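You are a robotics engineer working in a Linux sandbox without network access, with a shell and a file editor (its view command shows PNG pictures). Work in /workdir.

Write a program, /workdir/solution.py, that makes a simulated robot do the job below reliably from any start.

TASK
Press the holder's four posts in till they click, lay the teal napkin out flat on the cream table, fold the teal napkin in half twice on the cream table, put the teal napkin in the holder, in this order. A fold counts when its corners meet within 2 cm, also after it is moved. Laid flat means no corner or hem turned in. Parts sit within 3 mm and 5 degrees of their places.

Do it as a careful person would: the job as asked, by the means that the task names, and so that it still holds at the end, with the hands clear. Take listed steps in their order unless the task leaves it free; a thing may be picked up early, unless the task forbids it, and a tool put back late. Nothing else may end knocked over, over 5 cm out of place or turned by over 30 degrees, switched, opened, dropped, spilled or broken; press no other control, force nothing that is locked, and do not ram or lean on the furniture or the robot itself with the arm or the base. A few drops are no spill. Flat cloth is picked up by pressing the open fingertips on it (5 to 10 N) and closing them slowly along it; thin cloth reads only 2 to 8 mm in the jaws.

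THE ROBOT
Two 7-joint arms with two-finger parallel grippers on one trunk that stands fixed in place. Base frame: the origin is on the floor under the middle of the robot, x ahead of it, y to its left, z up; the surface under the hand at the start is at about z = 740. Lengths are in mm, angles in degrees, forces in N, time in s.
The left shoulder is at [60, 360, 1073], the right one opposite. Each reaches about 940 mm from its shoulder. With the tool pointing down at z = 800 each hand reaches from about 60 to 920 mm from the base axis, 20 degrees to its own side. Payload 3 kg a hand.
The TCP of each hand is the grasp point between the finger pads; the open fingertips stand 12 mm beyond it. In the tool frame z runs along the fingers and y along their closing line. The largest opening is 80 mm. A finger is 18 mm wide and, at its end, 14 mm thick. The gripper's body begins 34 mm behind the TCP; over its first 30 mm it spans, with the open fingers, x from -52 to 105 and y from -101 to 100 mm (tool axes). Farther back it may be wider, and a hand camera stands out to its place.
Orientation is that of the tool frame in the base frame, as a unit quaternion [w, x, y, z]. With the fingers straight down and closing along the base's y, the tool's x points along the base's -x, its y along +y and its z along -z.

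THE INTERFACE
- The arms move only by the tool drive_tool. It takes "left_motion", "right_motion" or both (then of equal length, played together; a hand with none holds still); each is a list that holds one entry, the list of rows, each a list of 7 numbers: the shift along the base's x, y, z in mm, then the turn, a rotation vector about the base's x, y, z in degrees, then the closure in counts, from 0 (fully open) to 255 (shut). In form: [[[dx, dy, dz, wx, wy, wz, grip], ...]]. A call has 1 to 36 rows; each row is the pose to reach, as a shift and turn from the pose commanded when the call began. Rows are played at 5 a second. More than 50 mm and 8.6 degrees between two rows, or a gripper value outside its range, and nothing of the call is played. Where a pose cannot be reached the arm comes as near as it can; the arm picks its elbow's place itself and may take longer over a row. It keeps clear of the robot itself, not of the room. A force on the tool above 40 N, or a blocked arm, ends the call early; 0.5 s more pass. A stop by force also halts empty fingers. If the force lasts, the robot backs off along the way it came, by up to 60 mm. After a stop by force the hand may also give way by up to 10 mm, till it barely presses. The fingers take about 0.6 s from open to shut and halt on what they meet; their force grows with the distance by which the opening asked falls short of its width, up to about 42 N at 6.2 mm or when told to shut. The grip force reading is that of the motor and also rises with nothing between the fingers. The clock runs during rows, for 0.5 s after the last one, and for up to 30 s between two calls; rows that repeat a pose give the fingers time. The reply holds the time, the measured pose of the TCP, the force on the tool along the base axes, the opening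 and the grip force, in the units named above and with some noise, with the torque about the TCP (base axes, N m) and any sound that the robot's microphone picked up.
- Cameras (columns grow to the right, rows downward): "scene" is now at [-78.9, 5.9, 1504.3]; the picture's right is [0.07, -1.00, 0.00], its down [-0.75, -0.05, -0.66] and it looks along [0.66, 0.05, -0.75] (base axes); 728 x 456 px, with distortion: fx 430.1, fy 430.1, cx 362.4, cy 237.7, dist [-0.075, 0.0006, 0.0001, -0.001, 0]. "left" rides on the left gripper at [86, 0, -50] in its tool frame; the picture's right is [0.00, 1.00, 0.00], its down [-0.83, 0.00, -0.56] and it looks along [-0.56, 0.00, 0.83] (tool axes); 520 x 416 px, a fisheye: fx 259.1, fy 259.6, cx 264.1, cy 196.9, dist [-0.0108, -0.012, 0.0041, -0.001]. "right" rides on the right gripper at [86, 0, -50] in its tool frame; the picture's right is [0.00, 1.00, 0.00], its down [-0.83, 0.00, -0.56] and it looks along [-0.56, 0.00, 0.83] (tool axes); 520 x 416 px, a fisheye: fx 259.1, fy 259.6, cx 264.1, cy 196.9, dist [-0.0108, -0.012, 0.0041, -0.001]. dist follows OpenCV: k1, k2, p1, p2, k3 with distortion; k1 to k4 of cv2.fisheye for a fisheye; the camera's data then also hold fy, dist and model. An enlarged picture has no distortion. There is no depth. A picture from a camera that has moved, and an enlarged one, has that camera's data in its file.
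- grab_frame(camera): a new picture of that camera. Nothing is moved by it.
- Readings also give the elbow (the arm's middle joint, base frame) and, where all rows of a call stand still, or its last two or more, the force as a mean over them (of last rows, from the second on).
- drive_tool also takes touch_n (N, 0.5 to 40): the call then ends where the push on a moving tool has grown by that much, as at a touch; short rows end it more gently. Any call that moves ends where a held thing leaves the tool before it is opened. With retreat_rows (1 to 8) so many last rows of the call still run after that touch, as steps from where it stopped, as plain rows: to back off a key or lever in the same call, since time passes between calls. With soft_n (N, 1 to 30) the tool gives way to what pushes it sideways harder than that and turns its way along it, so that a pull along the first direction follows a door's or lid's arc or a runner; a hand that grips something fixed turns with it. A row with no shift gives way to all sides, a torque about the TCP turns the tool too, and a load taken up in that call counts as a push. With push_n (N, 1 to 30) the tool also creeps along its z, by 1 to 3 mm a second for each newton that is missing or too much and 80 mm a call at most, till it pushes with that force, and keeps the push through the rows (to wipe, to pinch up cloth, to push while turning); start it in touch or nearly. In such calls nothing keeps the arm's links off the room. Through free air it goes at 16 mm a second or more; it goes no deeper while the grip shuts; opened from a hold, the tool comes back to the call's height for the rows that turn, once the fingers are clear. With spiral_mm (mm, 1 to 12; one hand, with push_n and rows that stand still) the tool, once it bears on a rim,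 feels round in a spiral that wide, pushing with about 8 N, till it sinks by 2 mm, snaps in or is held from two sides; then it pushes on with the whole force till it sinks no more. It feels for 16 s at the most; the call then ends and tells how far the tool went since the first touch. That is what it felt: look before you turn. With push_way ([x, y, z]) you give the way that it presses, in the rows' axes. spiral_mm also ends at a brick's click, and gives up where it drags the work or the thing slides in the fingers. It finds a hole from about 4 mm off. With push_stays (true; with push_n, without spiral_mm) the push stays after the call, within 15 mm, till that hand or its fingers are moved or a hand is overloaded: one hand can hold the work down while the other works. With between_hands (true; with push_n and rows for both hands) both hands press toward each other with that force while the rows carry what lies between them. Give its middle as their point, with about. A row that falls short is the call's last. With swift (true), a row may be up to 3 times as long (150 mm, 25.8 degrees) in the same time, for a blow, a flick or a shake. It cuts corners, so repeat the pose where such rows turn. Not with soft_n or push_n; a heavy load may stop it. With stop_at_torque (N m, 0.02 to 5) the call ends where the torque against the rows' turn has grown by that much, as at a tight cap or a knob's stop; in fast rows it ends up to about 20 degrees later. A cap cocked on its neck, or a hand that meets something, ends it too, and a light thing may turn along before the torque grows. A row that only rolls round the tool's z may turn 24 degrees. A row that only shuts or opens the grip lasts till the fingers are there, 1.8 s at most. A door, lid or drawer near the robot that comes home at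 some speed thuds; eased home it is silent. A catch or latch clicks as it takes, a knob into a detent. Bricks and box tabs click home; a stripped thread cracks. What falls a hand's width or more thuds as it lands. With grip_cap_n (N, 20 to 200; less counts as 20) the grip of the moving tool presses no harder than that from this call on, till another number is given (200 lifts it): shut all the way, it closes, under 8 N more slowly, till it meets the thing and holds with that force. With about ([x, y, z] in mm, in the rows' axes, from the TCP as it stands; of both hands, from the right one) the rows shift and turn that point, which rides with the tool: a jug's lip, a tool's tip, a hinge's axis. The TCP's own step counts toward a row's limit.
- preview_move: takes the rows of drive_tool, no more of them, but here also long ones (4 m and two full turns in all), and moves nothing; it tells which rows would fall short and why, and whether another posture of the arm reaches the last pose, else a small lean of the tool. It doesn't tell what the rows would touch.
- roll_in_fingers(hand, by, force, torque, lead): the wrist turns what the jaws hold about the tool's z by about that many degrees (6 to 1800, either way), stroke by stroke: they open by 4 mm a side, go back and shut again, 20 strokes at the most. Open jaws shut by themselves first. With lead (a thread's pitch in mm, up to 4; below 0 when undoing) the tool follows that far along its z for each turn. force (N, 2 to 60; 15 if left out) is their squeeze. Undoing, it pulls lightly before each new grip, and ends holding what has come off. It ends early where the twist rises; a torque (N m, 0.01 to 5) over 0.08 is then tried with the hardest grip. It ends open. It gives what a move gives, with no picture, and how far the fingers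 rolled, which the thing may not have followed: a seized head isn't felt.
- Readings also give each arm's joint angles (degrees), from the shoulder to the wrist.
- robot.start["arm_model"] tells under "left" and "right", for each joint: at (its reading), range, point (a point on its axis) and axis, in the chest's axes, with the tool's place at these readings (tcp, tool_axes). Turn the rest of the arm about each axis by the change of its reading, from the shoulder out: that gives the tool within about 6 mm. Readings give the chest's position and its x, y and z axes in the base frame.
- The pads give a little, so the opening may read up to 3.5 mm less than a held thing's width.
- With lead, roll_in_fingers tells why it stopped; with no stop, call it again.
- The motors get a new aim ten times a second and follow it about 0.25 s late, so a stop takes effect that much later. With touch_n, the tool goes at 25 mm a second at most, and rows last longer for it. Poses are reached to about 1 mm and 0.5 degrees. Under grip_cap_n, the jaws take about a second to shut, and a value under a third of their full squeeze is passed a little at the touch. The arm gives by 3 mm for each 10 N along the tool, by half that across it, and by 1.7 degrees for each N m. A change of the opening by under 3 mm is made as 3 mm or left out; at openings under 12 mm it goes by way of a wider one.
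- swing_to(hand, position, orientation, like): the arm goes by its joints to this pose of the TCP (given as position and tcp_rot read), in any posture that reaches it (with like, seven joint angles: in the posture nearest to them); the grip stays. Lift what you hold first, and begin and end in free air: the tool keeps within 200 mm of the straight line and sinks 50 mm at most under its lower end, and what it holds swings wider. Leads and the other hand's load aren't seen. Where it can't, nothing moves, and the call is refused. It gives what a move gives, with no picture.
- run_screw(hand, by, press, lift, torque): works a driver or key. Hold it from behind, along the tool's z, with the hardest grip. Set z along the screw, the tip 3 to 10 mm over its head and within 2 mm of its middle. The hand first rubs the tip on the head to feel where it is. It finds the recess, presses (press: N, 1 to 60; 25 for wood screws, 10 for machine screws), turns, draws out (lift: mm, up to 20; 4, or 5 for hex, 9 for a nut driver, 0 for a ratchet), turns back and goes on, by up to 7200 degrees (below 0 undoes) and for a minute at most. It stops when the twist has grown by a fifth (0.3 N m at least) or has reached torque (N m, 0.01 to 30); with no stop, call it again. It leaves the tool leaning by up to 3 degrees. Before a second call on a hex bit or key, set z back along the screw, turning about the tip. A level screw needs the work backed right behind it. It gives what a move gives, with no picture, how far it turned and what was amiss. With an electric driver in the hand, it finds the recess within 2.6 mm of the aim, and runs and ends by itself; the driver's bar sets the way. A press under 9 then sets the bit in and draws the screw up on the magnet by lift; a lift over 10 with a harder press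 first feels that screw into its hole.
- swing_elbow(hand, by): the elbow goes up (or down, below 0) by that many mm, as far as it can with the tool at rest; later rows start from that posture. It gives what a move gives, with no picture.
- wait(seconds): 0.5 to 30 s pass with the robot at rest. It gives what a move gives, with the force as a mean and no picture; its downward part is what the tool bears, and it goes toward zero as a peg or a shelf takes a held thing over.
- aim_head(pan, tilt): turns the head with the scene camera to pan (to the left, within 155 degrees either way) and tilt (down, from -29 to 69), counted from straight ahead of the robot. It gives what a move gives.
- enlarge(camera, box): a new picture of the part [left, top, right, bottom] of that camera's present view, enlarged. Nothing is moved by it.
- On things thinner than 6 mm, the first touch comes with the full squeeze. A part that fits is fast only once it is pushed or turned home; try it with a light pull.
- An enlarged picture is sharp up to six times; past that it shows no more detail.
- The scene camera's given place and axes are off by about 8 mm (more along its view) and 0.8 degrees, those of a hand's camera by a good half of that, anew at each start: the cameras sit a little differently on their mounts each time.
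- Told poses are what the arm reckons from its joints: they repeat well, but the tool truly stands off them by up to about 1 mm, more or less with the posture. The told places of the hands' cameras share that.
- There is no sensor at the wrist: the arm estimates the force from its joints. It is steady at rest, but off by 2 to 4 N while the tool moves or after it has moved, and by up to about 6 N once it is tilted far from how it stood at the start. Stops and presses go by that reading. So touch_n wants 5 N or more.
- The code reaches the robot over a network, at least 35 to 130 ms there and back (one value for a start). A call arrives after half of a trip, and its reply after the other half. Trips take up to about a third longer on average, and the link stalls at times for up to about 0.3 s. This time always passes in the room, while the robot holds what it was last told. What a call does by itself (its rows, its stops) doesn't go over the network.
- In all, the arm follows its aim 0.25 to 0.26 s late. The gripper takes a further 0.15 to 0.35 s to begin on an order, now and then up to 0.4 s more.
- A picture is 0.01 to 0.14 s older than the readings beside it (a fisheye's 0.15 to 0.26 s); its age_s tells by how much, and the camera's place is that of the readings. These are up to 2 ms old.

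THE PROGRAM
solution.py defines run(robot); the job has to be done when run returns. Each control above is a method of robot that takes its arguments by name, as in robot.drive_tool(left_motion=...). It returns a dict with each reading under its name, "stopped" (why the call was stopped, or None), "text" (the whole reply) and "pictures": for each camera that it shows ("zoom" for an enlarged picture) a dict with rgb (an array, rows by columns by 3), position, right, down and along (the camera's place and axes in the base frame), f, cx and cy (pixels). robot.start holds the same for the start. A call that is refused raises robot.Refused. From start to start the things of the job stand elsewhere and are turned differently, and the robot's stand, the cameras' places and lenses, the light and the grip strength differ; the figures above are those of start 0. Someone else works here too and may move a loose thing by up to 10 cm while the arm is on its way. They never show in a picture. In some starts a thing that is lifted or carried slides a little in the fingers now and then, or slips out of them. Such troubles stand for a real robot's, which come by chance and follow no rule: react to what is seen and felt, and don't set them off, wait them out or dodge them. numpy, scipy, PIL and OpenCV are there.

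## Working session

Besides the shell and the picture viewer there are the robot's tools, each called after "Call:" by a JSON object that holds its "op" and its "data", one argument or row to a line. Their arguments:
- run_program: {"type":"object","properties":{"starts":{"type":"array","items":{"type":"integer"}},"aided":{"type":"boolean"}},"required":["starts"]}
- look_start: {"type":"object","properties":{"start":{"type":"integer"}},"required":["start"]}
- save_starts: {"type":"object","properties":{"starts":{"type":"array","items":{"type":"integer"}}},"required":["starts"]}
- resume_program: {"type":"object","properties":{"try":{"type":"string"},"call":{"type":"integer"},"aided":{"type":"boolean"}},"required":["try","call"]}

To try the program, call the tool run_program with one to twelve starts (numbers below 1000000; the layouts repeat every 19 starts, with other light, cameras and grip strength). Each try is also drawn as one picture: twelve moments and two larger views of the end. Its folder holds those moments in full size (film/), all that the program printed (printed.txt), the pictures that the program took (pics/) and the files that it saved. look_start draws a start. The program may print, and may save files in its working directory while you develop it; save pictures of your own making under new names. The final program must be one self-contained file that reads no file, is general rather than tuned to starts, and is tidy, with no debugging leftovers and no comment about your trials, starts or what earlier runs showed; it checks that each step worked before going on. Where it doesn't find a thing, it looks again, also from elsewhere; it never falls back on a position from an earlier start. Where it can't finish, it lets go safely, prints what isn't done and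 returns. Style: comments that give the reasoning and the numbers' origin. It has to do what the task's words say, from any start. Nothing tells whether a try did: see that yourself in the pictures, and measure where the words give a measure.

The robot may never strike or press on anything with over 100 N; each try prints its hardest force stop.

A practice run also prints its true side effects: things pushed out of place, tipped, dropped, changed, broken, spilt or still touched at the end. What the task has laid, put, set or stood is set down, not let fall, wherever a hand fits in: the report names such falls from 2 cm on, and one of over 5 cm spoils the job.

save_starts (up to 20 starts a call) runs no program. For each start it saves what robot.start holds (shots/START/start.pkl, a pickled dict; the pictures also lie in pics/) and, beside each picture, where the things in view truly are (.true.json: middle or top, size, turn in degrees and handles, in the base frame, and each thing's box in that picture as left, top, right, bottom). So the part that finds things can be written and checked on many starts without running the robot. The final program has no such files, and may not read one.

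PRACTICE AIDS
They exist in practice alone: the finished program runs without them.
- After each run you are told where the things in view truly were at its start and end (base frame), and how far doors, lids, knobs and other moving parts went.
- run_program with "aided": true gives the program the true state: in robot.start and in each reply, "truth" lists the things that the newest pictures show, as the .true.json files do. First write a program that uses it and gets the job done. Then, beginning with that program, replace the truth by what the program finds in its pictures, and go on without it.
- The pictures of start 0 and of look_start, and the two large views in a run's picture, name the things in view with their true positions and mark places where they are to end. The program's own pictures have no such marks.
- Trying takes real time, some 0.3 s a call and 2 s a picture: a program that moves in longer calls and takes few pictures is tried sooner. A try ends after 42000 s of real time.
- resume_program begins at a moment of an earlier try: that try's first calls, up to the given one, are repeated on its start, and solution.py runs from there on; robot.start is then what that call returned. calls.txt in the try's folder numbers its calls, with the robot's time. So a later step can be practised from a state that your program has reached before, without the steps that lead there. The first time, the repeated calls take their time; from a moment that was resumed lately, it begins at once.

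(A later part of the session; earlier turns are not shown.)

```bash
cd /workdir; cat src/a_core.py | sed -n 1,381p
```

```text
import itertools
import math

import cv2
import numpy as np
from scipy import ndimage, optimize, spatial, stats
from scipy.spatial.transform import Rotation
import time, pickle, json  # DEV
np.set_printoptions(precision=1, suppress=True, linewidth=200)  # DEV
CAP = 1e9  # DEV
def log(*a): open("log.txt", "a").write(" ".join(str(x) for x in a) + "\n")  # DEV

# Lengths are in mm, angles in degrees, forces in N; places are in the base frame.

# ---- The robot, from its description ----
HANDS = ("left", "right")
OTHER = {"left": "right", "right": "left"}
SIDE = {"left": 1.0, "right": -1.0}
SHOULDER = {"left": np.array([60.0, 360.0, 1073.0]), "right": np.array([60.0, -360.0, 1073.0])}
DOWN = np.diag([-1.0, 1.0, -1.0])   # fingers down, hand camera toward the robot
UP = np.array([0.0, 0.0, 1.0])
FULL_OPEN = 80.0
TIP = 12.0                          # the fingertips stand this far beyond the TCP
FINGER = (18.0, 14.0)               # a fingertip's width and thickness
WRIST_BACK, WRIST_OFF = 207.0, 88.0  # the wrist's middle from the TCP (arm model)
UPPER_ARM, FOREARM = 327.0, 393.0   # (arm model)
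ELBOW_MAX_Y = 388.0                 # the elbow bulges by 95 mm, and the wall on the left may stand at 515
ARM_MAX, ARM_MIN = 690.0, 245.0     # shoulder to wrist: 719 stretched, 225 folded, less a margin
ROLL_RANGE = {"left": (-195.0, 105.0), "right": (-105.0, 195.0)}  # last joint, less 14 degrees
MAX_ROWS = 36

TABLE_Z = 740.0


class Trouble(Exception):
    """A step has failed in a way that trying again does not mend."""


# ---- Geometry ----

def unit(v):
    v = np.asarray(v, float)
    return v / max(np.linalg.norm(v), 1e-9)


def heading(deg):
    """The level unit vector at that angle from the base's x."""
    return np.array([math.cos(math.radians(deg)), math.sin(math.radians(deg))])


def angle_of(v):
    return math.degrees(math.atan2(v[1], v[0]))


def wrap(deg, period=360.0):
    return (deg + period / 2) % period - period / 2


def left_of(v):
    return np.array([-v[1], v[0]])


def at(xy, z):
    return np.array([xy[0], xy[1], z], float)


def dist(a, b):
    return float(np.linalg.norm(np.asarray(a, float) - np.asarray(b, float)))


def placed(points, pose):
    """Points of a thing's own plane in the base frame; its pose is (x, y, angle)."""
    u = heading(pose[2])
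    return np.asarray(pose[:2]) + np.asarray(points, float) @ np.array([u, left_of(u)])


def own_places(points, pose):
    """The other way round: places of the base frame in a thing's own plane."""
    return placed(np.asarray(points)[..., :2] - pose[:2], (0, 0, -pose[2]))


def rectangle(length, width):
    return np.array([[-1, -1], [1, -1], [1, 1], [-1, 1]]) * [length / 2, width / 2]


class Pose:
    """A tool pose: the TCP, a yaw about the vertical and a lean.

    At yaw 0 the hand camera looks along +x and the jaws close along y. The
    lean is a level vector: the fingers point that way by its length in degrees.
    Blending these numbers never winds the wrist the long way round.
    """

    def __init__(self, p, yaw=0.0, lean=(0.0, 0.0)):
        self.p, self.yaw, self.lean = np.array(p, float), float(yaw), np.array(lean, float)

    @property
    def rot(self):
        swing, turn = (cv2.Rodrigues(np.radians(v))[0] for v in ([self.lean[1], -self.lean[0], 0], [0, 0, self.yaw]))
        return swing @ turn @ DOWN

    def moved(self, shift):
        return Pose(self.p + shift, self.yaw, self.lean)

    @property
    def tilt(self):
        return float(self.lean @ heading(self.yaw))

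    def at_height(self, z):
        return Pose(at(self.p, z), self.yaw, self.lean)

    def blend(self, other, t):
        return Pose(self.p + t * (other.p - self.p), self.yaw + t * (other.yaw - self.yaw),
                    self.lean + t * (other.lean - self.lean))
    def __repr__(self): return f"<{self.p} yaw {self.yaw:.0f} lean {self.lean}>"  # DEV


def tilted(p, yaw, tilt):
    """A pose tilted about the jaws' closing line, so both fingertips stay level; above 0 the camera dips."""
    return Pose(p, yaw, tilt * heading(yaw))


def dip(tilt):
    """How far under the TCP a tilted finger's lowest edge lies."""
    return TIP * math.cos(math.radians(tilt)) + FINGER[0] / 2 * math.sin(math.radians(abs(tilt)))


def bearing(hand, p):
    """The direction from that hand's shoulder to a place."""
    return angle_of(np.asarray(p)[:2] - SHOULDER[hand][:2])


def wrist_of(hand, pose):
    z = pose.rot[:, 2]
    flange = pose.p - WRIST_BACK * z
    # The wrist's middle lies beside the tool's axis, toward the forearm, which comes from above.
    back = SHOULDER[hand] + 150.0 * UP - flange
    return flange + WRIST_OFF * unit(back - (back @ z) * z)


def elbow_of(hand, wrist):
    """The elbow stands in the arm's upright plane; a hand drawn in sends it back and outward."""
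    arm = wrist - SHOULDER[hand]
    length = np.linalg.norm(arm)
    rise = math.asin(arm[2] / length) + math.acos((UPPER_ARM ** 2 + length ** 2 - FOREARM ** 2) / (2 * UPPER_ARM * length))
    return SHOULDER[hand] + UPPER_ARM * at(math.cos(rise) * unit(arm[:2]), math.sin(rise))


def reaches(hand, pose, spare=0.0):
    """Whether the arm gets there with its last joint in range and its elbow off the wall on the left."""
    wrist, (low, high) = wrist_of(hand, pose), ROLL_RANGE[hand]
    if not (ARM_MIN + spare <= dist(wrist, SHOULDER[hand]) <= ARM_MAX - spare and low <= pose.yaw - bearing(hand, pose.p) <= high):
        return False
    # With the hand high and drawn in, the arm also swivels its elbow outward, by up to 50 mm.
    return hand == "right" or (elbow_of(hand, wrist)[1] < max(ELBOW_MAX_Y, wrist[1])
                               and dist(pose.p[:2], SHOULDER[hand][:2]) > np.interp(pose.p[2], (880, 900, 1000), (0, 300, 360)))


def wrist_bend(hand, pose):
    """The angle between forearm and fingers at a pose within reach."""
    wrist = wrist_of(hand, pose)
    return math.degrees(math.acos(unit(wrist - elbow_of(hand, wrist)) @ pose.rot[:, 2]))


# ---- Cameras ----

class View:
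    """A picture with its camera's place, corrected by a mount error (turn, shift in its axes)."""

    def __init__(self, picture, error=np.zeros(6)):
        self.picture, self.rgb = picture, picture["rgb"]
        told = np.array([picture["right"], picture["down"], picture["along"]], float).T
        told = Rotation.from_matrix(told).as_matrix()
        self.axes = told @ Rotation.from_rotvec(error[:3], degrees=True).as_matrix()
        self.eye = np.asarray(picture["position"], float) + told @ error[3:]
        self.focal = np.array([picture["f"], picture.get("fy", picture["f"])])
        self.middle = np.array([picture["cx"], picture["cy"]])
        self.size = np.array(self.rgb.shape[1::-1])

    def project(self, points):
        """The pixels of points (any shape ending in 3)."""
        c = (np.asarray(points, float) - self.eye) @ self.axes
        k, model = self.picture.get("dist"), self.picture.get("model")
        if model == "fisheye":
            r = np.maximum(np.hypot(c[..., 0], c[..., 1]), 1e-9)
            t = np.arctan2(r, c[..., 2])
            bent = t * (1 + k[0] * t ** 2 + k[1] * t ** 4 + k[2] * t ** 6 + k[3] * t ** 8)
            xy = c[..., :2] * (np.where(t < 1.5, bent, 9.0) / r)[..., None]
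        else:
            xy = c[..., :2] / np.maximum(c[..., 2:], 1.0)
            if model == "radial":
                x, y = np.clip(xy[..., 0], -1.5, 1.5), np.clip(xy[..., 1], -1.5, 1.5)
                r2 = x * x + y * y
                gain = 1 + k[0] * r2 + k[1] * r2 ** 2 + k[4] * r2 ** 3
                xy = np.stack([x * gain + 2 * k[2] * x * y + k[3] * (r2 + 2 * x * x),
                               y * gain + k[2] * (r2 + 2 * y * y) + 2 * k[3] * x * y], -1)
        return xy * self.focal + self.middle

    def rays(self, pixels):
        """Unit directions in the base frame through pixels (n by 2)."""
        xy = (np.asarray(pixels, float).reshape(-1, 1, 2) - self.middle) / self.focal
        k, model = self.picture.get("dist"), self.picture.get("model")
        if model == "fisheye":
            xy = cv2.fisheye.undistortPoints(xy, np.eye(3), np.asarray(k, float))
        elif model == "radial":
            xy = cv2.undistortPoints(xy, np.eye(3), np.asarray(k, float))
        d = np.c_[xy.reshape(-1, 2), np.ones(len(xy))] @ self.axes.T
        return d / np.linalg.norm(d, axis=1, keepdims=True)

    def on_level(self, pixels, z):
        """Where the rays through pixels meet the level plane at height z (n by 2)."""
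        d = self.rays(pixels)
        return (self.eye + d * ((z - self.eye[2]) / np.minimum(d[:, 2], -1e-3))[:, None])[:, :2]

    def sample(self, points, image=None):
        """The picture's values at points (rows by columns by 3); 0 outside the picture."""
        uv = self.project(points).astype(np.float32)
        return cv2.remap(self.rgb if image is None else image, uv[..., 0], uv[..., 1], cv2.INTER_LINEAR)


class Chart:
    """A level map seen from above, with x up and y to the left, `step` mm to a cell."""

    def __init__(self, centre, half, step):
        self.step = step
        self.origin = np.asarray(centre[:2], float) + half
        self.shape = tuple(np.round(np.ones(2) * 2 * half / step).astype(int) + 1)

    def places(self, cells):
        return self.origin - np.asarray(cells, float)[..., ::-1] * self.step

    def cells(self, places):
        """(column, row) of places."""
        return ((self.origin - np.asarray(places, float)[..., :2]) / self.step)[..., ::-1]

    def grid(self, z):
        rows, cols = np.indices(self.shape)
        return np.dstack([self.places(np.dstack([cols, rows])), np.full(self.shape, float(z))])

    def mask(self, polygon):
        out = np.zeros(self.shape, np.uint8)
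        cv2.fillPoly(out, [np.round(self.cells(polygon) * 16).astype(np.int32)], 1, shift=4)
        return out > 0


# ---- The robot's calls ----

class Rig:
    """Keeps the latest readings and turns poses into rows."""

    def __init__(self, robot):
        self.robot = robot
        self.now = dict(robot.start)
        self.opening = {h: self.width(h) if self.width(h) > 16 else 0.0 for h in HANDS}
        self.mount = {c: np.zeros(6) for c in ("scene",) + HANDS}
        self.clicks = 0

    def note(self, reply):
        self.now.update(reply)
        self.clicks += "snap" in str(reply.get("heard"))
        if reply.get("heard"): log("      heard", reply["heard"], self.now["time_s"])  # DEV
        if self.now["left_elbow"][1] > 410: log("      ELBOW", self.now["left_elbow"], self.pose("left"), self.now["left_joint angles"])  # DEV
        if self.now["time_s"] > CAP: raise SystemError("cap")  # DEV
        return reply

    def width(self, hand):
        return self.now[hand + "_width"]

    def force(self, hand):
        return np.array(self.now[hand + "_wrist_force"], float)

    def rot(self, hand):
        w, x, y, z = self.now[hand + "_tcp_rot"]
        return Rotation.from_quat([x, y, z, w]).as_matrix()

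    def pose(self, hand):
        rot, p = self.rot(hand), self.now[hand + "_position"]
        z = rot[:, 2]
        lean = unit(z[:2]) * math.degrees(math.acos(np.clip(-z[2], -1, 1)))
        yaw = angle_of((Pose(p, 0.0, lean).rot @ DOWN).T @ -rot[:, 0])
        middle = bearing(hand, p) + np.mean(ROLL_RANGE[hand])
        return Pose(p, middle + wrap(yaw - middle), lean)

    @staticmethod
    def rows(start, steps):
        """The rows for [(pose, opening), ...] from a start; their turns run on past half a turn."""
        rows, last = [], np.zeros(3)
        for pose, opening in steps:
            turn = Rotation.from_matrix(pose.rot @ start.rot.T).as_rotvec(degrees=True)
            last = min(turn, turn - 360 * unit(turn), key=lambda option: dist(option, last))
            rows.append([*map(float, pose.p - start.p), *map(float, last),
                         int(np.clip(round(255 * (1 - opening / FULL_OPEN)), 0, 255))])
        return rows

    def can_follow(self, way):
        """Whether the robot's own preview finds a list of {hand: pose} within reach and clear of itself."""
        motions = {hand + "_motion": [self.rows(self.pose(hand), [(poses[hand], 0) for poses in way])]
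                   for hand in way[0]}
        try:
            text = self.robot.preview_move(**motions)["text"]
        except self.robot.Refused:
            log("      preview refused")  # DEV
            return False
        if "fall short" in text: log("      preview", text.replace("\n", " | ")[:200])  # DEV
        return "fall short" not in text

    def play(self, steps, **options):
        """Plays {hand: [(pose, opening), ...]}; a stop ends it."""
        starts = {hand: self.pose(hand) for hand in steps}
        for first in range(0, len(next(iter(steps.values()))), MAX_ROWS):
            motions = {}
            for hand in steps:
                part = steps[hand][first:first + MAX_ROWS]
                motions[hand + "_motion"] = [self.rows(starts[hand], part)]
                starts[hand], self.opening[hand] = part[-1]
            reply = self.note(self.robot.drive_tool(**motions, **options))
            if reply["stopped"]:
                log("      stop:", reply["stopped"][:110], {h: self.pose(h) for h in steps})  # DEV
                break
        return reply

    def follow(self, ways, speed=200.0, opening=None, rest=0, **options):
        """Takes the hands through {hand: [poses]} together, starting and ending gently."""
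        ways = {h: [self.pose(h)] + list(w) for h, w in ways.items()}
        legs = len(next(iter(ways.values()))) - 1
        # Each leg's length in rows: five rows a second, at most 45 mm and 7.5 degrees a row.
        spans = [max(max(dist(w[i].p, w[i + 1].p) / min(speed / 5, 45.0),
                         math.hypot(w[i + 1].yaw - w[i].yaw, dist(w[i].lean, w[i + 1].lean)) / 7.0, 1e-3)
                     for w in ways.values()) for i in range(legs)]
        marks = np.r_[0.0, np.cumsum(spans)]
        count = math.ceil(marks[-1]) + (1 if marks[-1] > 1.5 else 0)
        steps = np.ones(count)
        steps[[0, -1]] = 0.5
        times = np.interp(np.cumsum(steps) / steps.sum() * marks[-1], marks, np.arange(legs + 1))
        rows = {}
        for hand, way in ways.items():
            gap = self.opening[hand] if opening is None else opening
            poses = [way[min(int(t), legs - 1)].blend(way[min(int(t), legs - 1) + 1], t - min(int(t), legs - 1))
                     for t in times]
            rows[hand] = [(pose, gap) for pose in poses + poses[-1:] * rest]
        return self.play(rows, **options)

    def go(self, goals, **options):
        return self.follow({h: [pose] for h, pose in goals.items()}, **options)

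    def set_jaws(self, hands, opening, rows=1, rest=2, **options):
        """Takes the jaws to that opening in so many rows, with the hands at rest."""
        return self.play({h: [(self.pose(h), w) for w in [*np.linspace(self.opening[h], opening, rows + 1)[1:]] + [opening] * rest]
                          for h in hands}, **options)

    def swing(self, hand, pose, joints):
        """Goes to a pose by the joints, to the posture nearest to those angles; by rows if that is refused."""
        x, y, z, w = map(float, Rotation.from_matrix(pose.rot).as_quat())
        try:
            self.note(self.robot.swing_to(hand=hand, position=pose.p.tolist(), orientation=[w, x, y, z],
                                          like=[float(angle) for angle in joints]))
        except self.robot.Refused:
            log("      swing refused")  # DEV
            self.go({hand: pose})

    def wait(self, seconds):
        return self.note(self.robot.wait(seconds=seconds))

    def look(self, camera):
        picture = self.note(self.robot.grab_frame(camera=camera))["pictures"][camera]
        return View(picture, self.mount[camera])

    def enlarge(self, view, points):
        """The part of the head's present view that holds these points, enlarged."""
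        pixels = view.project(points)
        box = np.r_[np.maximum(pixels.min(0), 0), np.minimum(pixels.max(0), view.size - 1)]
        reply = self.note(self.robot.enlarge(camera="scene", box=[int(v) for v in box]))
        return View(reply["pictures"]["zoom"], self.mount["scene"])
# DEV<


def devtruth(rig, name):
    t = rig.now.get("truth") or []
    t = t["things"] if isinstance(t, dict) else t
    return [(x.get("centre"), x.get("tilt"), x.get("yaw")) if "own_corners" not in x else (np.array(x["own_corners"]).astype(int).tolist(), x["lies_open"], x["top_z"]) for x in t if x["name"] == name]
# DEV>
```

```bash
cd /workdir; for s in 60 64; do echo == $s; awk '/#fold_first|fold_first/{f=1} f' runs/121_start$s/log.txt | head -48 | cut -c1-260; done
```

```text
== 60
SEE fold_first #45 [651. 121.  31.] 373 184 fill 0.925 cell [0.0, 0.88, 0.95] area 63 C 4 | open 0.51 top 756 hems 369 5 376 4 diag 372 373 z [741 742 741 741] t 640
  #fold_first max 376 [[0, 0, 0], [369, 11, 1], [372, 7, 0], [-4, 0, 0]]
 misfit 8
  shift left [1.5 3. ] 0.94
  shift right [0.  1.5] 0.95
  ends left [np.float64(-6.5), np.float64(2.5)]
  ends right [np.float64(-7.5), np.float64(2.5)]
  middle [[-179, -3], [190, -1], [193, -6], [-183, -4]]
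  pinch <[605.5 182.2 753.3] yaw -59 lean [ 4.7 -7.7]> <[682.2  55.6 753.3] yaw 121 lean [-4.7  7.7]> off [ 1.9 -0.1  0.2] [ 0.7  0.3 -0.4] F [21.6 22.4] w [9.9, 2.6] t 668.6
  @held 148 [9.9, 2.6] [[-156, 7, -21], [165, 22, -21], [168, 19, -22], [-163, 3, -21]]
  left behind left 0.07
  @after 149 [76.5, 76.2] [[-169, 7, -205], [186, 9, -204], [189, 5, -205], [-176, 2, -205]]
SEE fold_second #53 [656. 113.  32.] 349 188 fill 0.909 cell [0.0, 0.68, 0.92] area 60 C 4 | open 0.49 top 758 hems 355 5 366 9 diag 358 363 z [741 742 741 741] t 704
  #fold_second max 366 [[0, 0, 0], [355, 9, 1], [358, 4, 0], [-7, -5, 0]]
  shift left [-1.5  1.5] 0.88
  shift right [0. 3.] 0.85
  ends left [np.float64(5.0), np.float64(6.0)]
  ends right [np.float64(8.0), np.float64(9.5)]
  middle [[-172, -5], [183, -6], [186, -10], [-180, -10]]
      stop: stopped in row 7 (left hand): the held thing left the tool; the commanded pose is now the measured one {'left': <[614.8 177.5 755.4] yaw -59 lean [ 4.9 -7.6]>, 'right': <[692.9  54.4 754.3] yaw 121 lean [-4.5  7.5]>}
  pinch <[611.6 178.5 753.3] yaw -58 lean [ 4.7 -7.7]> <[688.7  52.2 753.3] yaw 122 lean [-4.7  7.7]> off [ 1.9 -0.1 -0.1] [ 0.7  0.1 -0.3] F [22.1 21.1] w [11.2, 9.9] t 736.2
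  @held 146 [11.2, 9.9] [[-148, 34, -21], [165, 11, -21], [165, 10, -22], [-156, 29, -22]]
  left behind left 0.05
  @after 146 [75.8, 75.5] [[-168, 28, -204], [186, 7, -204], [186, 5, -205], [-178, 22, -205]]
SEE fold_second #61 [656. 113.  30.] 353 184 fill 0.929 cell [0.0, 0.63, 0.91] area 60 C 4 | open 0.49 top 757 hems 355 2 364 11 diag 355 364 z [742 742 741 741] t 752
  #fold_second max 364 [[-354, 6, 1], [0, 2, 1], [0, 0, 0], [-364, 0, 0]]
  shift left [-3.  0.] 0.84
  shift right [0. 3.] 0.78
  ends left [np.float64(1.5), np.float64(6.0)]
  ends right [np.float64(0.0), np.float64(7.0)]
  middle [[-169, 1], [185, -2], [185, -4], [-179, -5]]
  pinch <[614.4 175.9 753.3] yaw -60 lean [ 4.5 -7.8]> <[686.9  46.8 753.3] yaw 120 lean [-4.5  7.8]> off [ 1.9  0.3 -0. ] [ 0.7  0.2 -0.1] F [21.8 22.1] w [10.9, 2.6] t 781.7
  @held 147 [10.9, 2.6] [[-151, 16, -22], [168, 9, -22], [166, 8, -23], [-160, 9, -22]]
  left behind left 0.06
  @after 148 [75.5, 76.2] [[-172, 12, -203], [190, 7, -203], [190, 6, -204], [-182, 4, -203]]
SEE fold_second #69 [657. 107.  29.] 357 190 fill 0.878 cell [0.0, 0.67, 0.91] area 59 C 4 | open 0.48 top 762 hems 362 1 372 12 diag 362 372 z [742 742 741 742] t 831
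  #fold_second max 372 [[-362, 11, 1], [0, 1, 1], [0, 0, 0], [-372, 4, 1]]
 misfit 330
SEE  #71 [657. 107.  29.] 357 189 fill 0.882 cell [0.0, 0.67, 0.91] area 60 C 4 | open 0.48 top 762 hems 362 1 372 12 diag 362 372 z [742 742 741 742] t 838
   holder [ 737.9 -283.4   -4.7] 0.77 [17 63 67 64]
  slide: holder [ 737.9 -283.4   -4.7] goal [ 750. -283.    0.] [([740.0, -284.0, 749.0], 0, 85.0)] t 838.2
lane 127 near 279 between -138 352
SEE s0 #72 [657. 107.  29.] 357 189 fill 0.88 cell [0.0, 0.67, 0.91] area 60 C 4 | open 0.48 top 762 hems 362 1 372 12 diag 362 372 z [742 742 741 742] t 838
 move tips 1 {'left': array([761, 224]), 'right': array([578,  -8])}
  shift left [3. 3.] 0.97
  shift right [0. 3.] 0.95
  pinch <[764.9 227.8 752. ] yaw 25 lean [0. 0.]> <[578.7  -5.2 752. ] yaw 38 lean [0. 0.]> off [1.9 0.2 0.1] [1.1 0.  0.3] F [7.  6.9] w [2.2, 2.2] t 860.9
  hang 337 [2.2, 2.2]
== 64
SEE fold_first #39 [612. 168.  33.] 368 182 fill 0.923 cell [0.0, 0.7, 0.91] area 62 C 4 | open 0.5 top 757 hems 372 5 376 9 diag 368 379 z [743 741 741 745] t 600
  #fold_first max 379 [[-371, -26, 2], [0, 0, 0], [-4, 3, 0], [-379, -22, 4]]
 misfit 9
  shift left [0. 0.] 0.9
  shift right [-1.5  1.5] 0.85
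  ends left [np.float64(-1.5), np.float64(-4.5)]
  ends right [np.float64(-2.0), np.float64(2.0)]
  middle [[-181, -11], [191, -5], [187, -1], [-188, -6]]
  pinch <[570.2 230.2 752.9] yaw -57 lean [ 3.3 -5. ]> <[648.  104.2 753.3] yaw 123 lean [-4.9  7.5]> off [3.2 0.2 0. ] [ 1.6  0.3 -0.3] F [21.  21.9] w [11.2, 2.8] t 629.7
  @held 148 [11.2, 2.8] [[-154, 6, -23], [167, 9, -24], [167, 12, -25], [-163, 5, -22]]
  left behind left 0.12
  @after 148 [76.0, 75.3] [[-173, 8, -204], [187, 7, -204], [188, 10, -205], [-182, 6, -202]]
SEE fold_second #47 [612. 164.  30.] 358 183 fill 0.918 cell [0.0, 0.76, 0.86] area 60 C 4 | open 0.48 top 757 hems 359 3 370 10 diag 360 369 z [742 742 741 744] t 661
  #fold_second max 370 [[-360, -12, 1], [-1, -3, 1], [0, 0, 0], [-370, -14, 3]]
  shift left [-3.  -1.5] 0.86
  shift right [-6. -3.] 0.73
  ends left [np.float64(2.5), np.float64(0.5)]
  ends right [np.float64(12.0), np.float64(5.0)]
  middle [[-174, -15], [185, -5], [185, -1], [-184, -18]]
  pinch <[573.1 229.  752.9] yaw -60 lean [ 3.  -5.2]> <[648.5 101.7 753.3] yaw 120 lean [-4.5  7.8]> off [3.1 0.4 0.2] [ 1.6  0.1 -0.3] F [20.  22.6] w [11.2, 2.8] t 692.8
  @held 148 [11.2, 2.8] [[-148, 10, -23], [166, 6, -23], [168, 8, -24], [-160, 4, -20]]
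  left behind left 0.13
  @after 149 [76.0, 75.6] [[-164, 21, -204], [188, 8, -203], [190, 10, -204], [-180, 10, -200]]
SEE fold_second #55 [615. 164.  29.] 358 182 fill 0.935 cell [0.0, 0.43, 0.85] area 61 C 3 | open 0.49 top 756 hems 353 3 370 19 diag 354 368 z [741 742 741 745] t 708
  #fold_second max 370 [[0, 0, 0], [353, -7, 1], [354, -5, 0], [-15, -11, 4]]
  shift left [-1.5 -1.5] 0.89
  shift right [-6. -3.] 0.75
  ends left [np.float64(3.0), np.float64(0.5)]
  ends right [np.float64(7.5), np.float64(3.5)]
  middle [[-168, -2], [185, -3], [186, 0], [-183, -13]]
  pinch <[576.8 228.3 752.9] yaw -61 lean [ 2.9 -5.2]> <[649.2  99.3 753.3] yaw 119 lean [-4.4  7.9]> off [3.  0.4 0.2] [ 1.6  0.2 -0.3] F [20.9 22.3] w [11.2, 2.8] t 739.0
  @held 148 [11.2, 2.8] [[-148, 24, -24], [168, 7, -23], [169, 8, -24], [-162, 14, -21]]
  left behind left 0.06
  @after 148 [75.6, 75.6] [[-164, 25, -204], [176, 7, -203], [178, 10, -204], [-179, 14, -202]]
SEE fold_second #63 [611. 159.  26.] 346 182 fill 0.926 cell [0.0, 0.62, 0.85] area 58 C 4 | open 0.47 top 761 hems 341 3 357 18 diag 343 355 z [741 742 741 743] t 754
  #fold_second max 357 [[0, 0, 0], [340, -24, 1], [342, -22, 0], [-15, -11, 2]]
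 misfit 308
SEE  #65 [611. 159.  26.] 346 182 fill 0.926 cell [0.0, 0.62, 0.85] area 58 C 4 | open 0.47 top 761 hems 341 3 357 18 diag 343 355 z [741 742 741 743] t 761
   holder [ 757.8 -230.3    3.9] 0.68 [41 22  0 65]
  slide: holder [ 757.8 -230.3    3.9] goal [ 750. -231.    0.] [([758.0, -230.0, 749.0], 0, 94.0)] t 761.0
lane 165 near 227 between -87 464
SEE s0 #66 [611. 159.  26.] 346 182 fill 0.926 cell [0.0, 0.62, 0.85] area 58 C 4 | open 0.47 top 761 hems 341 3 357 18 diag 343 355 z [741 742 741 743] t 761
 move tip -1 {'left': array([458, 142])}
  shift left [0.  1.5] 0.96
  pinch <[458.6 143.8 752.9] yaw -64 lean [-2.7  5.4]> off [ 3.1  0.1 -0.1] F [6.1] w [1.9] t 782.0
  hang 0 [1.9]
SEE s0 #68 [588. 158. -33.] 466 189 fill 0.609 cell [0.0, 0.28, 0.6] area 54 C 1 | open 0.43 top 773 hems 358 122 261 288 diag 479 165 z [741 741 741 741] t 803
 move tips 1 {'left': array([460, 323]), 'right': array([723, 122])}
```

```bash
cd /workdir; cat src/zdev.py; cat /tmp/top.py; cat /tmp/sq2.py
```

```text
SAVED=[]
def nap(rig):
    t=rig.now.get('truth') or []; t=t['things'] if isinstance(t,dict) else t
    return next((x for x in t if x['name']=='teal napkin'),None)
def corners(rig):
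    n=nap(rig); return None if n is None else np.array(n['own_corners'])
def keep(room,tag,v,camera='scene'):
    SAVED.append(dict(tag=tag,camera=camera,picture=dict(v.picture,rgb=cv2.imencode('.jpg',v.rgb,[cv2.IMWRITE_JPEG_QUALITY,95,cv2.IMWRITE_JPEG_SAMPLING_FACTOR,cv2.IMWRITE_JPEG_SAMPLING_FACTOR_444])[1]),t=room.rig.now['time_s'],mount=room.rig.mount[camera],cream=room.cream[camera],truth=nap(room.rig),table=room.table,holder=room.holder,block=room.block))
def dump_state(room):
    pickle.dump(dict(mount=room.rig.mount,cream=room.cream,table=room.table,holder=room.holder,block=room.block,home=room.home,lane=room.lane,seated=room.seated),open('state.pkl','wb'))
def restore(room):
    import base64
    s=pickle.loads(base64.b64decode(STATE)); room.rig.mount.update(s.pop('mount')); room.__dict__.update(s); dump_state(room)
def told(rig):
    n=nap(rig)
    if n is None: return ''
    C=np.array(n['own_corners']); d=lambda i,j: round(dist(C[i],C[j]))
    return f"| open {n['lies_open']} top {n['top_z']:.0f} hems {d(0,1)} {d(1,2)} {d(2,3)} {d(3,0)} diag {d(0,2)} {d(1,3)} z {C[:,2].astype(int)}"
def centring(rig,poses,ahead,offset):
    C=corners(rig)
    if C is None: return ''
    C=C[:,:2]; s=C@ahead; lo,hi=C[s<s.mean()],C[s>=s.mean()]; a=left_of(ahead); out=[]
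    for h,p in poses.items():
        f=lambda S: np.interp(p.p[:2]@a,*zip(*sorted((c@a,c@ahead) for c in S))) if np.ptp(S@a)>100 else (S@ahead).mean()
        out.append(round(float(p.p[:2]@ahead-(f(lo)+f(hi))/2),1))
    return out,'border ok' if (C[0]-C.mean(0))@offset>0 else 'BORDER WRONG'
HOLDERS=np.array([[604, -82], [653, -169], [452, -187], [489, -148], [570, -197], [602, -277], [557, -118], [490, -12], [662, -166], [627, -216], [660, -147], [669, -214], [530, -87], [694, -195], [519, -75], [468, -175], [546, -122], [789, -148], [729, -228]])
def K(room): return int(np.argmin(np.linalg.norm(HOLDERS-room.home[:2],axis=1)))
def corner_truth(rig,view,place):
    C=corners(rig)
    if C is None: return ''
    k=int(np.argmin(np.linalg.norm(C[:,:2]-place,axis=1))); out=unit(C[k,:2]-C[:,:2].mean(0))
    return f"c{k} out {(C[k,:2]-place)@out:.0f} z {C[k,2]-740:.0f}"
def near_truth(rig,place,ahead,across):
    C=corners(rig)
    if C is None: return ''
    return [(k,round((c[:2]-place)@ahead),round((c[:2]-place)@across)) for k,c in enumerate(C) if dist(c[:2],place)<45 and c[2]<770]
def probe(H,tag):
    rig=H.rig
    if 'truth' not in rig.now: return
    for h in H.pinches: keep(H.room,tag,rig.look(h),h)
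    C=corners(rig)
    if C is None: return
    hold=Hold(H.poses()); F=np.array([at(heading(hold.angle),0),at(heading(hold.angle+90),0),UP]); h=next(iter(H.pinches))
    log('  @'+tag,round(hold.gap),[rig.width(h) for h in H.pinches],[(F@(c-rig.pose(h).p)).round().astype(int).tolist() for c in C])
def gaps(rig,tag,ahead):
    rig.look('scene'); C=corners(rig)
    if C is None: return
    F=np.array([at(ahead,0),at(left_of(ahead),0),UP]); base=C[np.argmin(C[:,2])]
    log('  #'+tag,'max',round(max(dist(a,b) for a in C for b in C)),[(F@(c-base)).round().astype(int).tolist() for c in C])
def top_view(n,outline,tag):
    room=n.room; h='right'; yaw=bearing(h,outline.box[:2])
    room.travel(h,Pose(at(outline.box[:2]-10*heading(yaw),1000),yaw,-12*heading(yaw)) if dist(outline.box[:2],SHOULDER[h][:2])<650 else Pose(at(outline.box[:2]-20*heading(yaw),1000),yaw),rest=1)
    keep(room,'top_'+tag,room.look(h),h); room.park()
# usage: top.py cols px run:tags-or-indices[:tmin] ... : head views rectified
import sys; sys.path.insert(0,'/tmp')
from off import *
from ld import load
import cv2
cols,px=int(sys.argv[1]),int(sys.argv[2]); out=[]
for a in sys.argv[3:]:
  r,idx,*t=a.split(':'); D=load(r); lo,hi=(int(t[0]),int(t[1]) if len(t)>1 else 9999) if t else (0,9999)
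  for i in ([int(i) for i in idx.split(',')] if idx[0].isdigit() else [i for i,d in enumerate(D) if d['tag'] in idx.split(',') and lo<=i<=hi]):
    d=D[i]; v=m.View(d['picture'],d['mount']); tr=d['truth']; o=m.Outline(v,d['cream'],d['table'])
    half=max(o.length*0.68,150); ch=m.Chart(o.box[:2],half,2*half/(px-1)); im=v.sample(ch.grid(760 if 'load' in d['tag'] or d['tag']=='end' else 742))[:px,:px,::-1]
    im=np.clip(255*(im/255.)**.7,0,255).astype(np.uint8).copy()
    if tr:
      for k,c in enumerate(tr['own_corners']): p=tuple(int(x) for x in ch.cells(c)); cv2.circle(im,p,2,(0,0,255),-1); cv2.putText(im,str(k),(p[0]+3,p[1]),0,.35,(0,0,255),1)
    cv2.putText(im,f"{r.split('start')[1]} {i} {d['tag']} {tr and tr['lies_open']}",(3,12),0,.42,(0,0,0),1); out.append(im)
while len(out)%cols: out.append(out[0]*0)
cv2.imwrite('/workdir/v/a.png',np.vstack([np.hstack(out[k:k+cols]) for k in range(0,len(out),cols)]))
import sys,pickle,cv2,numpy as np
from ld import load
# usage: sq2.py cols scale run:i,j,k ... : crops round the fingers
cols,sc=int(sys.argv[1]),float(sys.argv[2]); out=[]
for a in sys.argv[3:]:
  r,idx=a.split(':'); D=load(r)
  for i in (idx.split(',') if idx[0].isdigit() else [i for i,d in enumerate(D) if d['tag'] in idx.split(',')]):
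    d=D[int(i)]; im=d['picture']['rgb'][...,::-1]
    if d['camera']!='scene': im=im[70:330,114:414]
    im=cv2.resize(im,(int(300*sc),int(260*sc)),interpolation=cv2.INTER_AREA if sc<1 or d['camera']=='scene' else cv2.INTER_CUBIC)
    im=np.clip(255*(im/255.)**.6,0,255).astype(np.uint8)
    cv2.putText(im,f"{r.split('start')[1]} {i} {d['tag']} {d['camera'][0]}",(3,13),0,.45,(0,0,255),1); out.append(im)
while len(out)%cols: out.append(out[0]*0)
cv2.imwrite('/workdir/v/a.png',np.vstack([np.hstack(out[k:k+cols]) for k in range(0,len(out),cols)]))
```

```bash
cd /workdir; for s in 39 57 59 66 67; do echo == $s; grep -A9 -E "^  middle" runs/121_start$s/log.txt | grep -E "middle|pinch|@|left behind|#fold|stop" | sed -E 's/pinch <.*off/pinch off/' | cut -c1-200; done
```

```text
== 39
  middle [[-184, -15], [-190, -14], [187, 1], [187, -1]]
  pinch off [ 2.2 -0.2 -0. ] [ 1.7  0.1 -0.3] F [22.  22.5] w [11.7, 7.8] t 898.0
  @held 148 [11.7, 7.8] [[-158, 5, -21], [-166, 1, -22], [164, 22, -22], [160, 20, -13]]
  left behind left 0.3
  @after 148 [76.4, 76.0] [[-179, 3, -204], [-188, -3, -204], [184, 20, -204], [180, 16, -195]]
  #fold_second max 374 [[0, 0, 0], [-10, -6, 0], [363, -7, 0], [359, -10, 9]]
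  middle [[-177, -9], [-187, -15], [186, -3], [182, -7]]
  pinch off [2.  0.1 0.2] [ 1.6  0.  -0.4] F [21.8 21.6] w [11.3, 4.7] t 951.0
  @held 147 [11.3, 4.7] [[-154, 12, -24], [-164, 3, -24], [170, 7, -24], [166, 3, -15]]
  left behind left 0.3
  @after 148 [76.0, 75.7] [[-174, 7, -204], [-185, -2, -204], [192, 5, -204], [188, 1, -195]]
  #fold_second max 376 [[0, 0, 0], [-11, -9, 0], [365, -19, 0], [362, -23, 9]]
  middle [[-179, -16], [-189, -26], [187, -9], [184, -13]]
  pinch off [2.3 0.  0. ] [ 1.4  0.  -0.2] F [21.8 22.1] w [8.2, 3.1] t 1014.5
  @held 148 [8.2, 3.1] [[-153, 12, -22], [-167, -2, -22], [168, 7, -22], [165, 3, -14]]
  left behind left 0.41
  @hang 148 [7.8, 3.1] [[-16, 10, -162], [-18, -9, -186], [-2, -6, -190], [8, -1, -180]]
  @down 148 [8.2, 3.1] [[-145, 23, -27], [-168, 2, -26], [-162, 2, -26], [-146, 13, -27]]
  @after 149 [76.0, 76.0] [[-145, 23, -204], [-167, 3, -203], [-162, 2, -203], [-144, 14, -204]]
  #fold_second max 30 [[0, 0, 0], [-24, -19, 1], [-18, -20, 1], [0, -9, 0]]
== 57
  middle [[-183, -4], [-189, -8], [188, 0], [184, 5]]
  pinch off [ 1.9  0.1 -0.1] [1.2 0.1 0. ] F [23.8 20.5] w [4.0, 4.3] t 680.1
  @held 148 [4.0, 4.3] [[-149, 20, -23], [-157, 14, -23], [159, 22, -23], [155, 24, -21]]
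  left behind left 0.08
  @hang 148 [4.0, 4.0] [[-27, -3, -167], [-24, -21, -182], [-13, 14, -180], [-14, 18, -174]]
  @down 148 [4.0, 4.0] [[-152, 7, -25], [-166, -15, -27], [-162, 16, -27], [-150, 22, -27]]
  @after 149 [76.0, 76.0] [[-152, 9, -203], [-167, -14, -204], [-161, 17, -204], [-149, 23, -204]]
  #fold_second max 41 [[15, 24, 1], [0, 0, 0], [5, 31, 0], [17, 38, 0]]
== 59
  middle [[188, 5], [-188, -9], [-181, -13], [191, 2]]
  pinch off [ 2.  -0.2 -0. ] [ 2.3  0.3 -0.2] F [21.8 21.6] w [2.7, 9.8] t 901.0
  @held 149 [2.7, 9.8] [[168, 21, -23], [-166, 12, -24], [-152, 20, -24], [167, 19, -22]]
  left behind left 0.21
  @after 149 [76.4, 75.7] [[181, 15, -204], [-176, 10, -205], [-159, 18, -205], [180, 13, -203]]
  #fold_second max 356 [[356, 16, 1], [0, 0, 0], [17, 9, 0], [355, 15, 2]]
  middle [[180, -4], [-176, -11], [-159, -3], [179, -5]]
  pinch off [1.9 0.2 0. ] [ 2.2  0.3 -0.3] F [21.1 21.5] w [2.7, 2.3] t 991.8
  @held 148 [2.7, 2.3] [[165, 7, -22], [-154, 8, -23], [-135, 16, -23], [163, 5, -21]]
  left behind left 0.28
  @hang 149 [2.7, 2.3] [[-11, 5, -184], [-19, 0, -176], [-12, 16, -144], [-8, 1, -182]]
  @down 147 [2.7, 2.3] [[-157, 9, -27], [-157, 4, -24], [-129, 21, -27], [-152, 8, -27]]
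  @after 147 [75.7, 76.0] [[-157, 9, -204], [-156, 5, -202], [-129, 22, -204], [-152, 9, -204]]
  #fold_second max 32 [[0, 0, 0], [1, -5, 3], [27, 13, 0], [5, -1, 0]]
== 66
  middle [[-182, -8], [-186, -10], [191, -1], [191, 1]]
  pinch off [ 1.7  0.1 -0.1] [ 1.5 -0.  -0.3] F [22.3 19.6] w [8.6, 2.3] t 706.8
  @held 149 [8.6, 2.3] [[-151, 29, -20], [-159, 8, -22], [169, 2, -22], [167, 8, -22]]
  left behind left 0.41
  @hang 148 [8.6, 2.3] [[-17, 19, -163], [-18, -14, -183], [-14, -5, -186], [-2, 9, -177]]
  @down 149 [8.6, 2.3] [[-155, 21, -26], [-174, -15, -27], [-169, -11, -27], [-154, 11, -27]]
  @after 148 [76.0, 75.7] [[-154, 24, -203], [-174, -12, -204], [-169, -9, -204], [-154, 13, -204]]
  #fold_second max 41 [[20, 36, 1], [0, 0, 0], [4, 3, 0], [19, 25, 0]]
  middle [[191, 1], [187, -3], [-184, -12], [-186, -7]]
  pinch off [ 1.9  0.1 -0.1] [1.8 0.  0.1] F [22.9 22. ] w [3.1, 3.5] t 1228.5
  @held 148 [3.1, 3.5] [[168, 22, -21], [162, 18, -15], [-154, 9, -22], [-157, 12, -23]]
  left behind left 0.69
  @hang 148 [3.1, 3.5] [[2, 3, -198], [4, -1, -196], [-18, 12, -158], [-18, 10, -166]]
  @down 148 [3.1, 3.5] [[-182, 4, -27], [-168, 2, -27], [-145, 12, -25], [-151, 13, -26]]
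  @after 148 [76.0, 76.0] [[-181, 6, -205], [-167, 3, -205], [-142, 17, -203], [-148, 15, -203]]
  #fold_second max 41 [[0, 0, 0], [14, -4, 0], [40, 9, 2], [33, 7, 2]]
== 67
  middle [[-183, -12], [187, 1], [186, 1], [-192, -9]]
      stop: stopped in row 9 (left hand): the held thing left the tool; the commanded pose is now the measured one {'left': <[613.9 174.7 755.3] yaw -60 lean [ 4.8 -7.5]>, 'right': <[685.8  48.7 755.7
  pinch off [1.7 0.3 0.3] [ 2.1  0.3 -0. ] F [23.5 22.2] w [3.1, 8.8] t 1233.2
  @held 145 [3.1, 8.8] [[-151, 25, -19], [169, 19, -21], [169, 23, -22], [-168, 4, -19]]
  left behind left 0.18
  @hang 145 [2.9, 8.8] [[-22, 27, -157], [12, 16, -178], [5, 18, -184], [-35, -2, -179]]
  @down 145 [2.9, 8.8] [[-149, 28, -25], [-154, 16, -27], [-165, 27, -27], [-171, 0, -17]]
  @after 145 [75.9, 76.2] [[-149, 29, -202], [-154, 17, -204], [-165, 28, -204], [-172, 0, -195]]
  #fold_second max 38 [[5, 12, 2], [0, 0, 0], [-11, 11, 0], [-18, -17, 9]]
```

```bash
cd /workdir; python3 /tmp/top.py 4 380 121_start39:top_fold_second,top_loaded 121_start57:top_fold_second,top_loaded 121_start59:top_fold_second 121_start66:top_fold_second 121_start67:top_fold_second
```

```text
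(no output)
```

View /workdir/v/a.png

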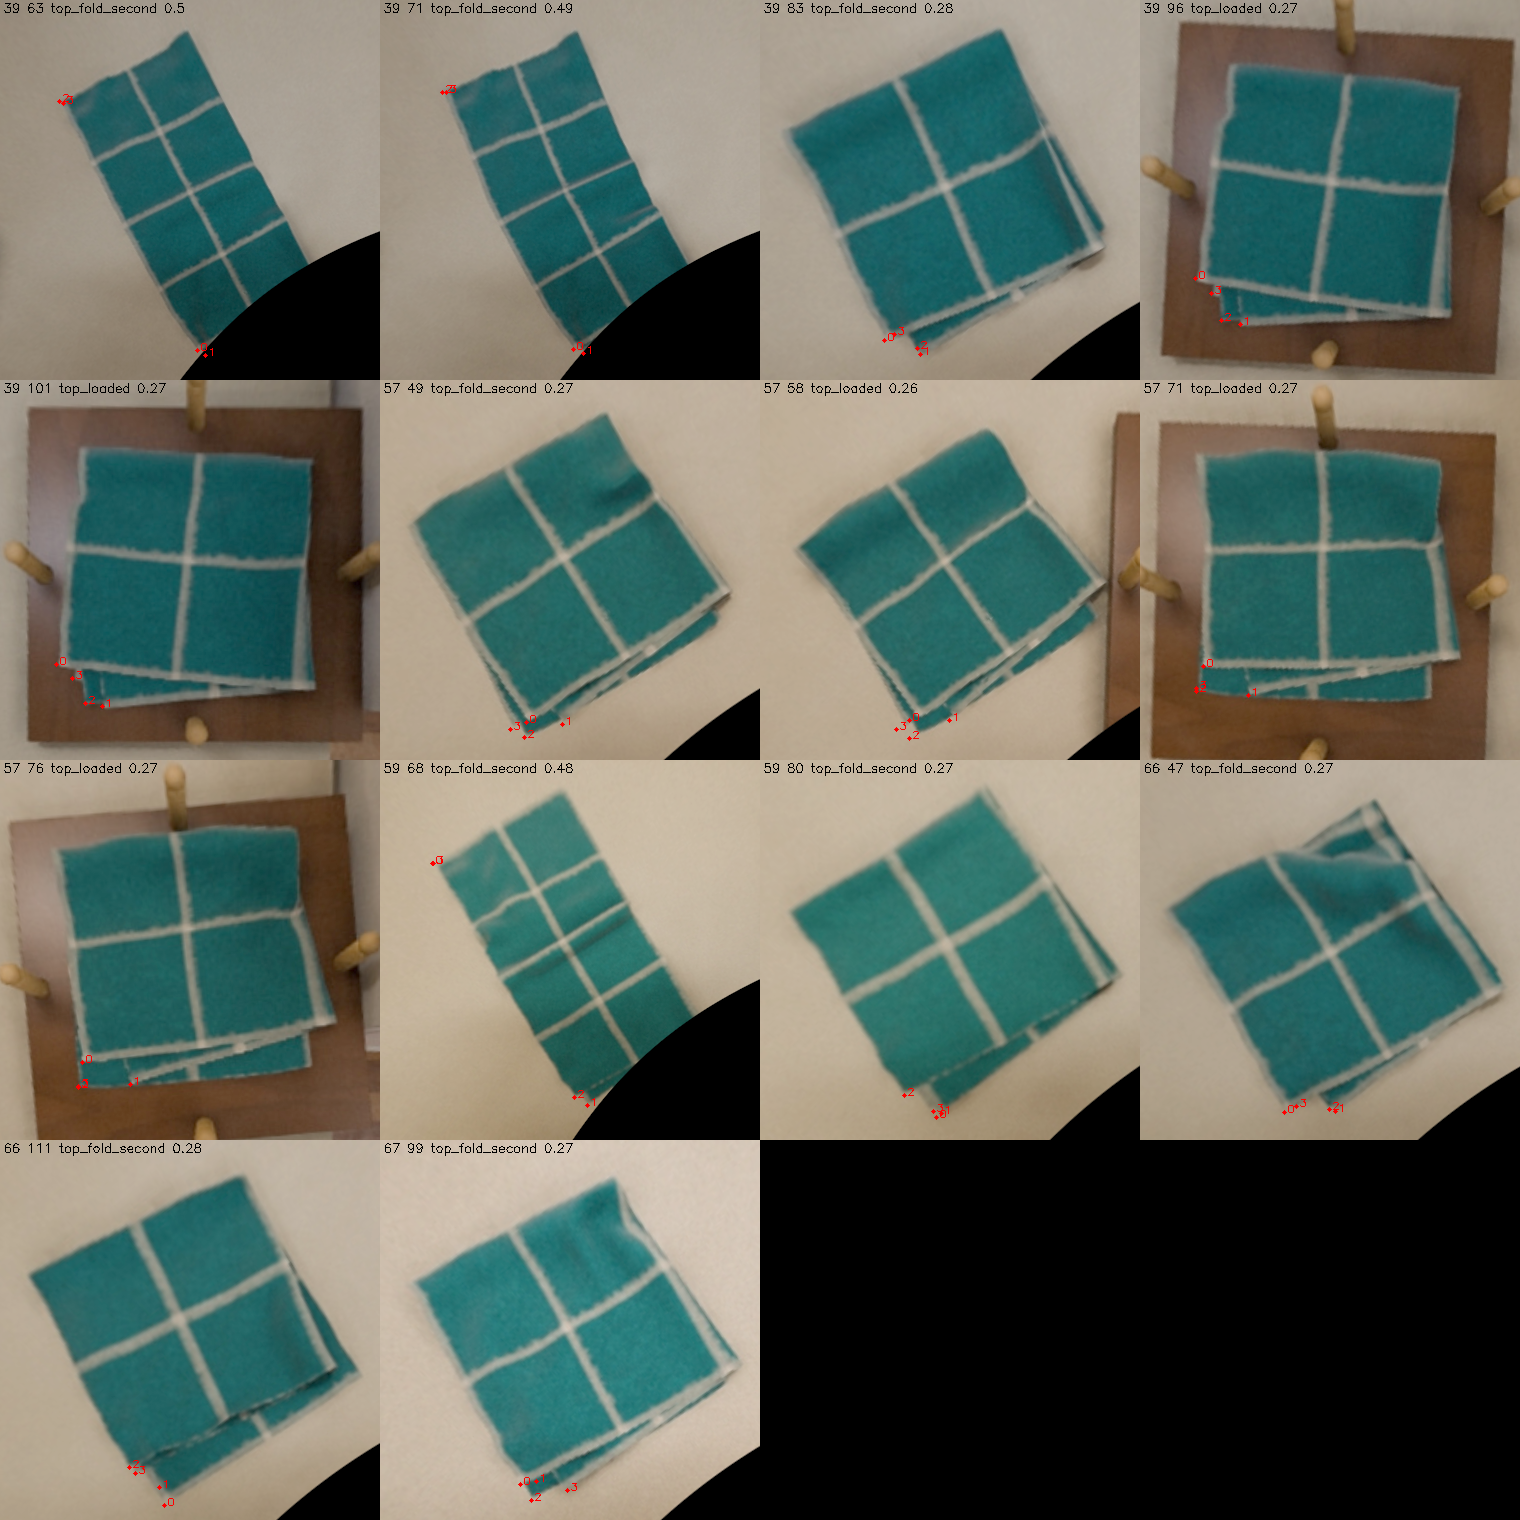

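```bash
cd /workdir; cat > /tmp/idx.py <<'E'
import sys; sys.path.insert(0,'/tmp')
from ld import load
for r in sys.argv[1:]:
    D=load(r); print(r,' '.join(f"{i}:{d['tag']}{d['camera'][0] if d['camera']!='scene' else ''}" for i,d in enumerate(D) if d['tag'] in('held','hang','down','fold_first','fold_second','loaded')))
E
python3 /tmp/idx.py 121_start39 121_start57 121_start66 121_start67 121_start60
```

```text
121_start39 8:downl 9:downr 19:downl 20:downr 40:heldl 41:heldr 42:hangl 43:hangr 50:downl 51:downr 54:fold_first 58:heldl 59:heldr 62:fold_second 66:heldl 67:heldr 70:fold_second 74:heldl 75:heldr 76:hangl 77:hangr 78:downl 79:downr 82:fold_second 87:heldl 88:heldr 89:hangl 90:hangr 91:downl 92:downr 95:loaded 100:loaded
121_start57 12:downl 13:downr 22:heldl 23:heldr 24:hangl 25:hangr 32:downl 33:downr 36:fold_first 40:heldl 41:heldr 42:hangl 43:hangr 44:downl 45:downr 48:fold_second 53:heldl 54:heldr 57:loaded 62:heldl 63:heldr 64:hangl 65:hangr 66:downl 67:downr 70:loaded 75:loaded
121_start66 5:downl 6:downr 10:downl 11:downr 20:heldl 21:heldr 22:hangl 23:hangr 30:downl 31:downr 34:fold_first 38:heldl 39:heldr 40:hangl 41:hangr 42:downl 43:downr 46:fold_second 63:downl 64:downr 74:downl 75:downr 84:heldl 85:heldr 86:hangl 87:hangr 94:downl 95:downr 98:fold_first 102:heldl 103:heldr 104:hangl 105:hangr 106:downl 107:downr 110:fold_second
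121_start67 24:downl 25:downr 35:downl 36:downr 45:downl 46:downr 56:downl 57:downr 72:heldl 73:heldr 74:hangl 75:hangr 82:downl 83:downr 86:fold_first 90:heldl 91:heldr 92:hangl 93:hangr 94:downl 95:downr 98:fold_second
121_start60 21:downl 22:downr 31:heldl 32:heldr 33:hangl 34:hangr 41:downl 42:downr 45:fold_first 49:heldl 50:heldr 53:fold_second 57:heldl 58:heldr 61:fold_second 65:heldl 66:heldr 69:fold_second 78:downl 79:downr 88:heldl 89:heldr 90:hangl 91:hangr 98:downl 99:downr 102:fold_first 106:heldl 107:heldr 110:fold_second 114:heldl 115:heldr 118:fold_second 122:heldl 123:heldr 126:fold_second
```

```bash
cd /workdir; python3 /tmp/sq2.py 6 1 121_start39:74,75,76,77,78,79 121_start57:40,41,42,43,44,45 121_start66:38,39,40,41,42,43,102,103,104,105,106,107 121_start67:90,91,92,93,94,95 121_start60:49,50,57,58,106,107
```

```text
(no output)
```

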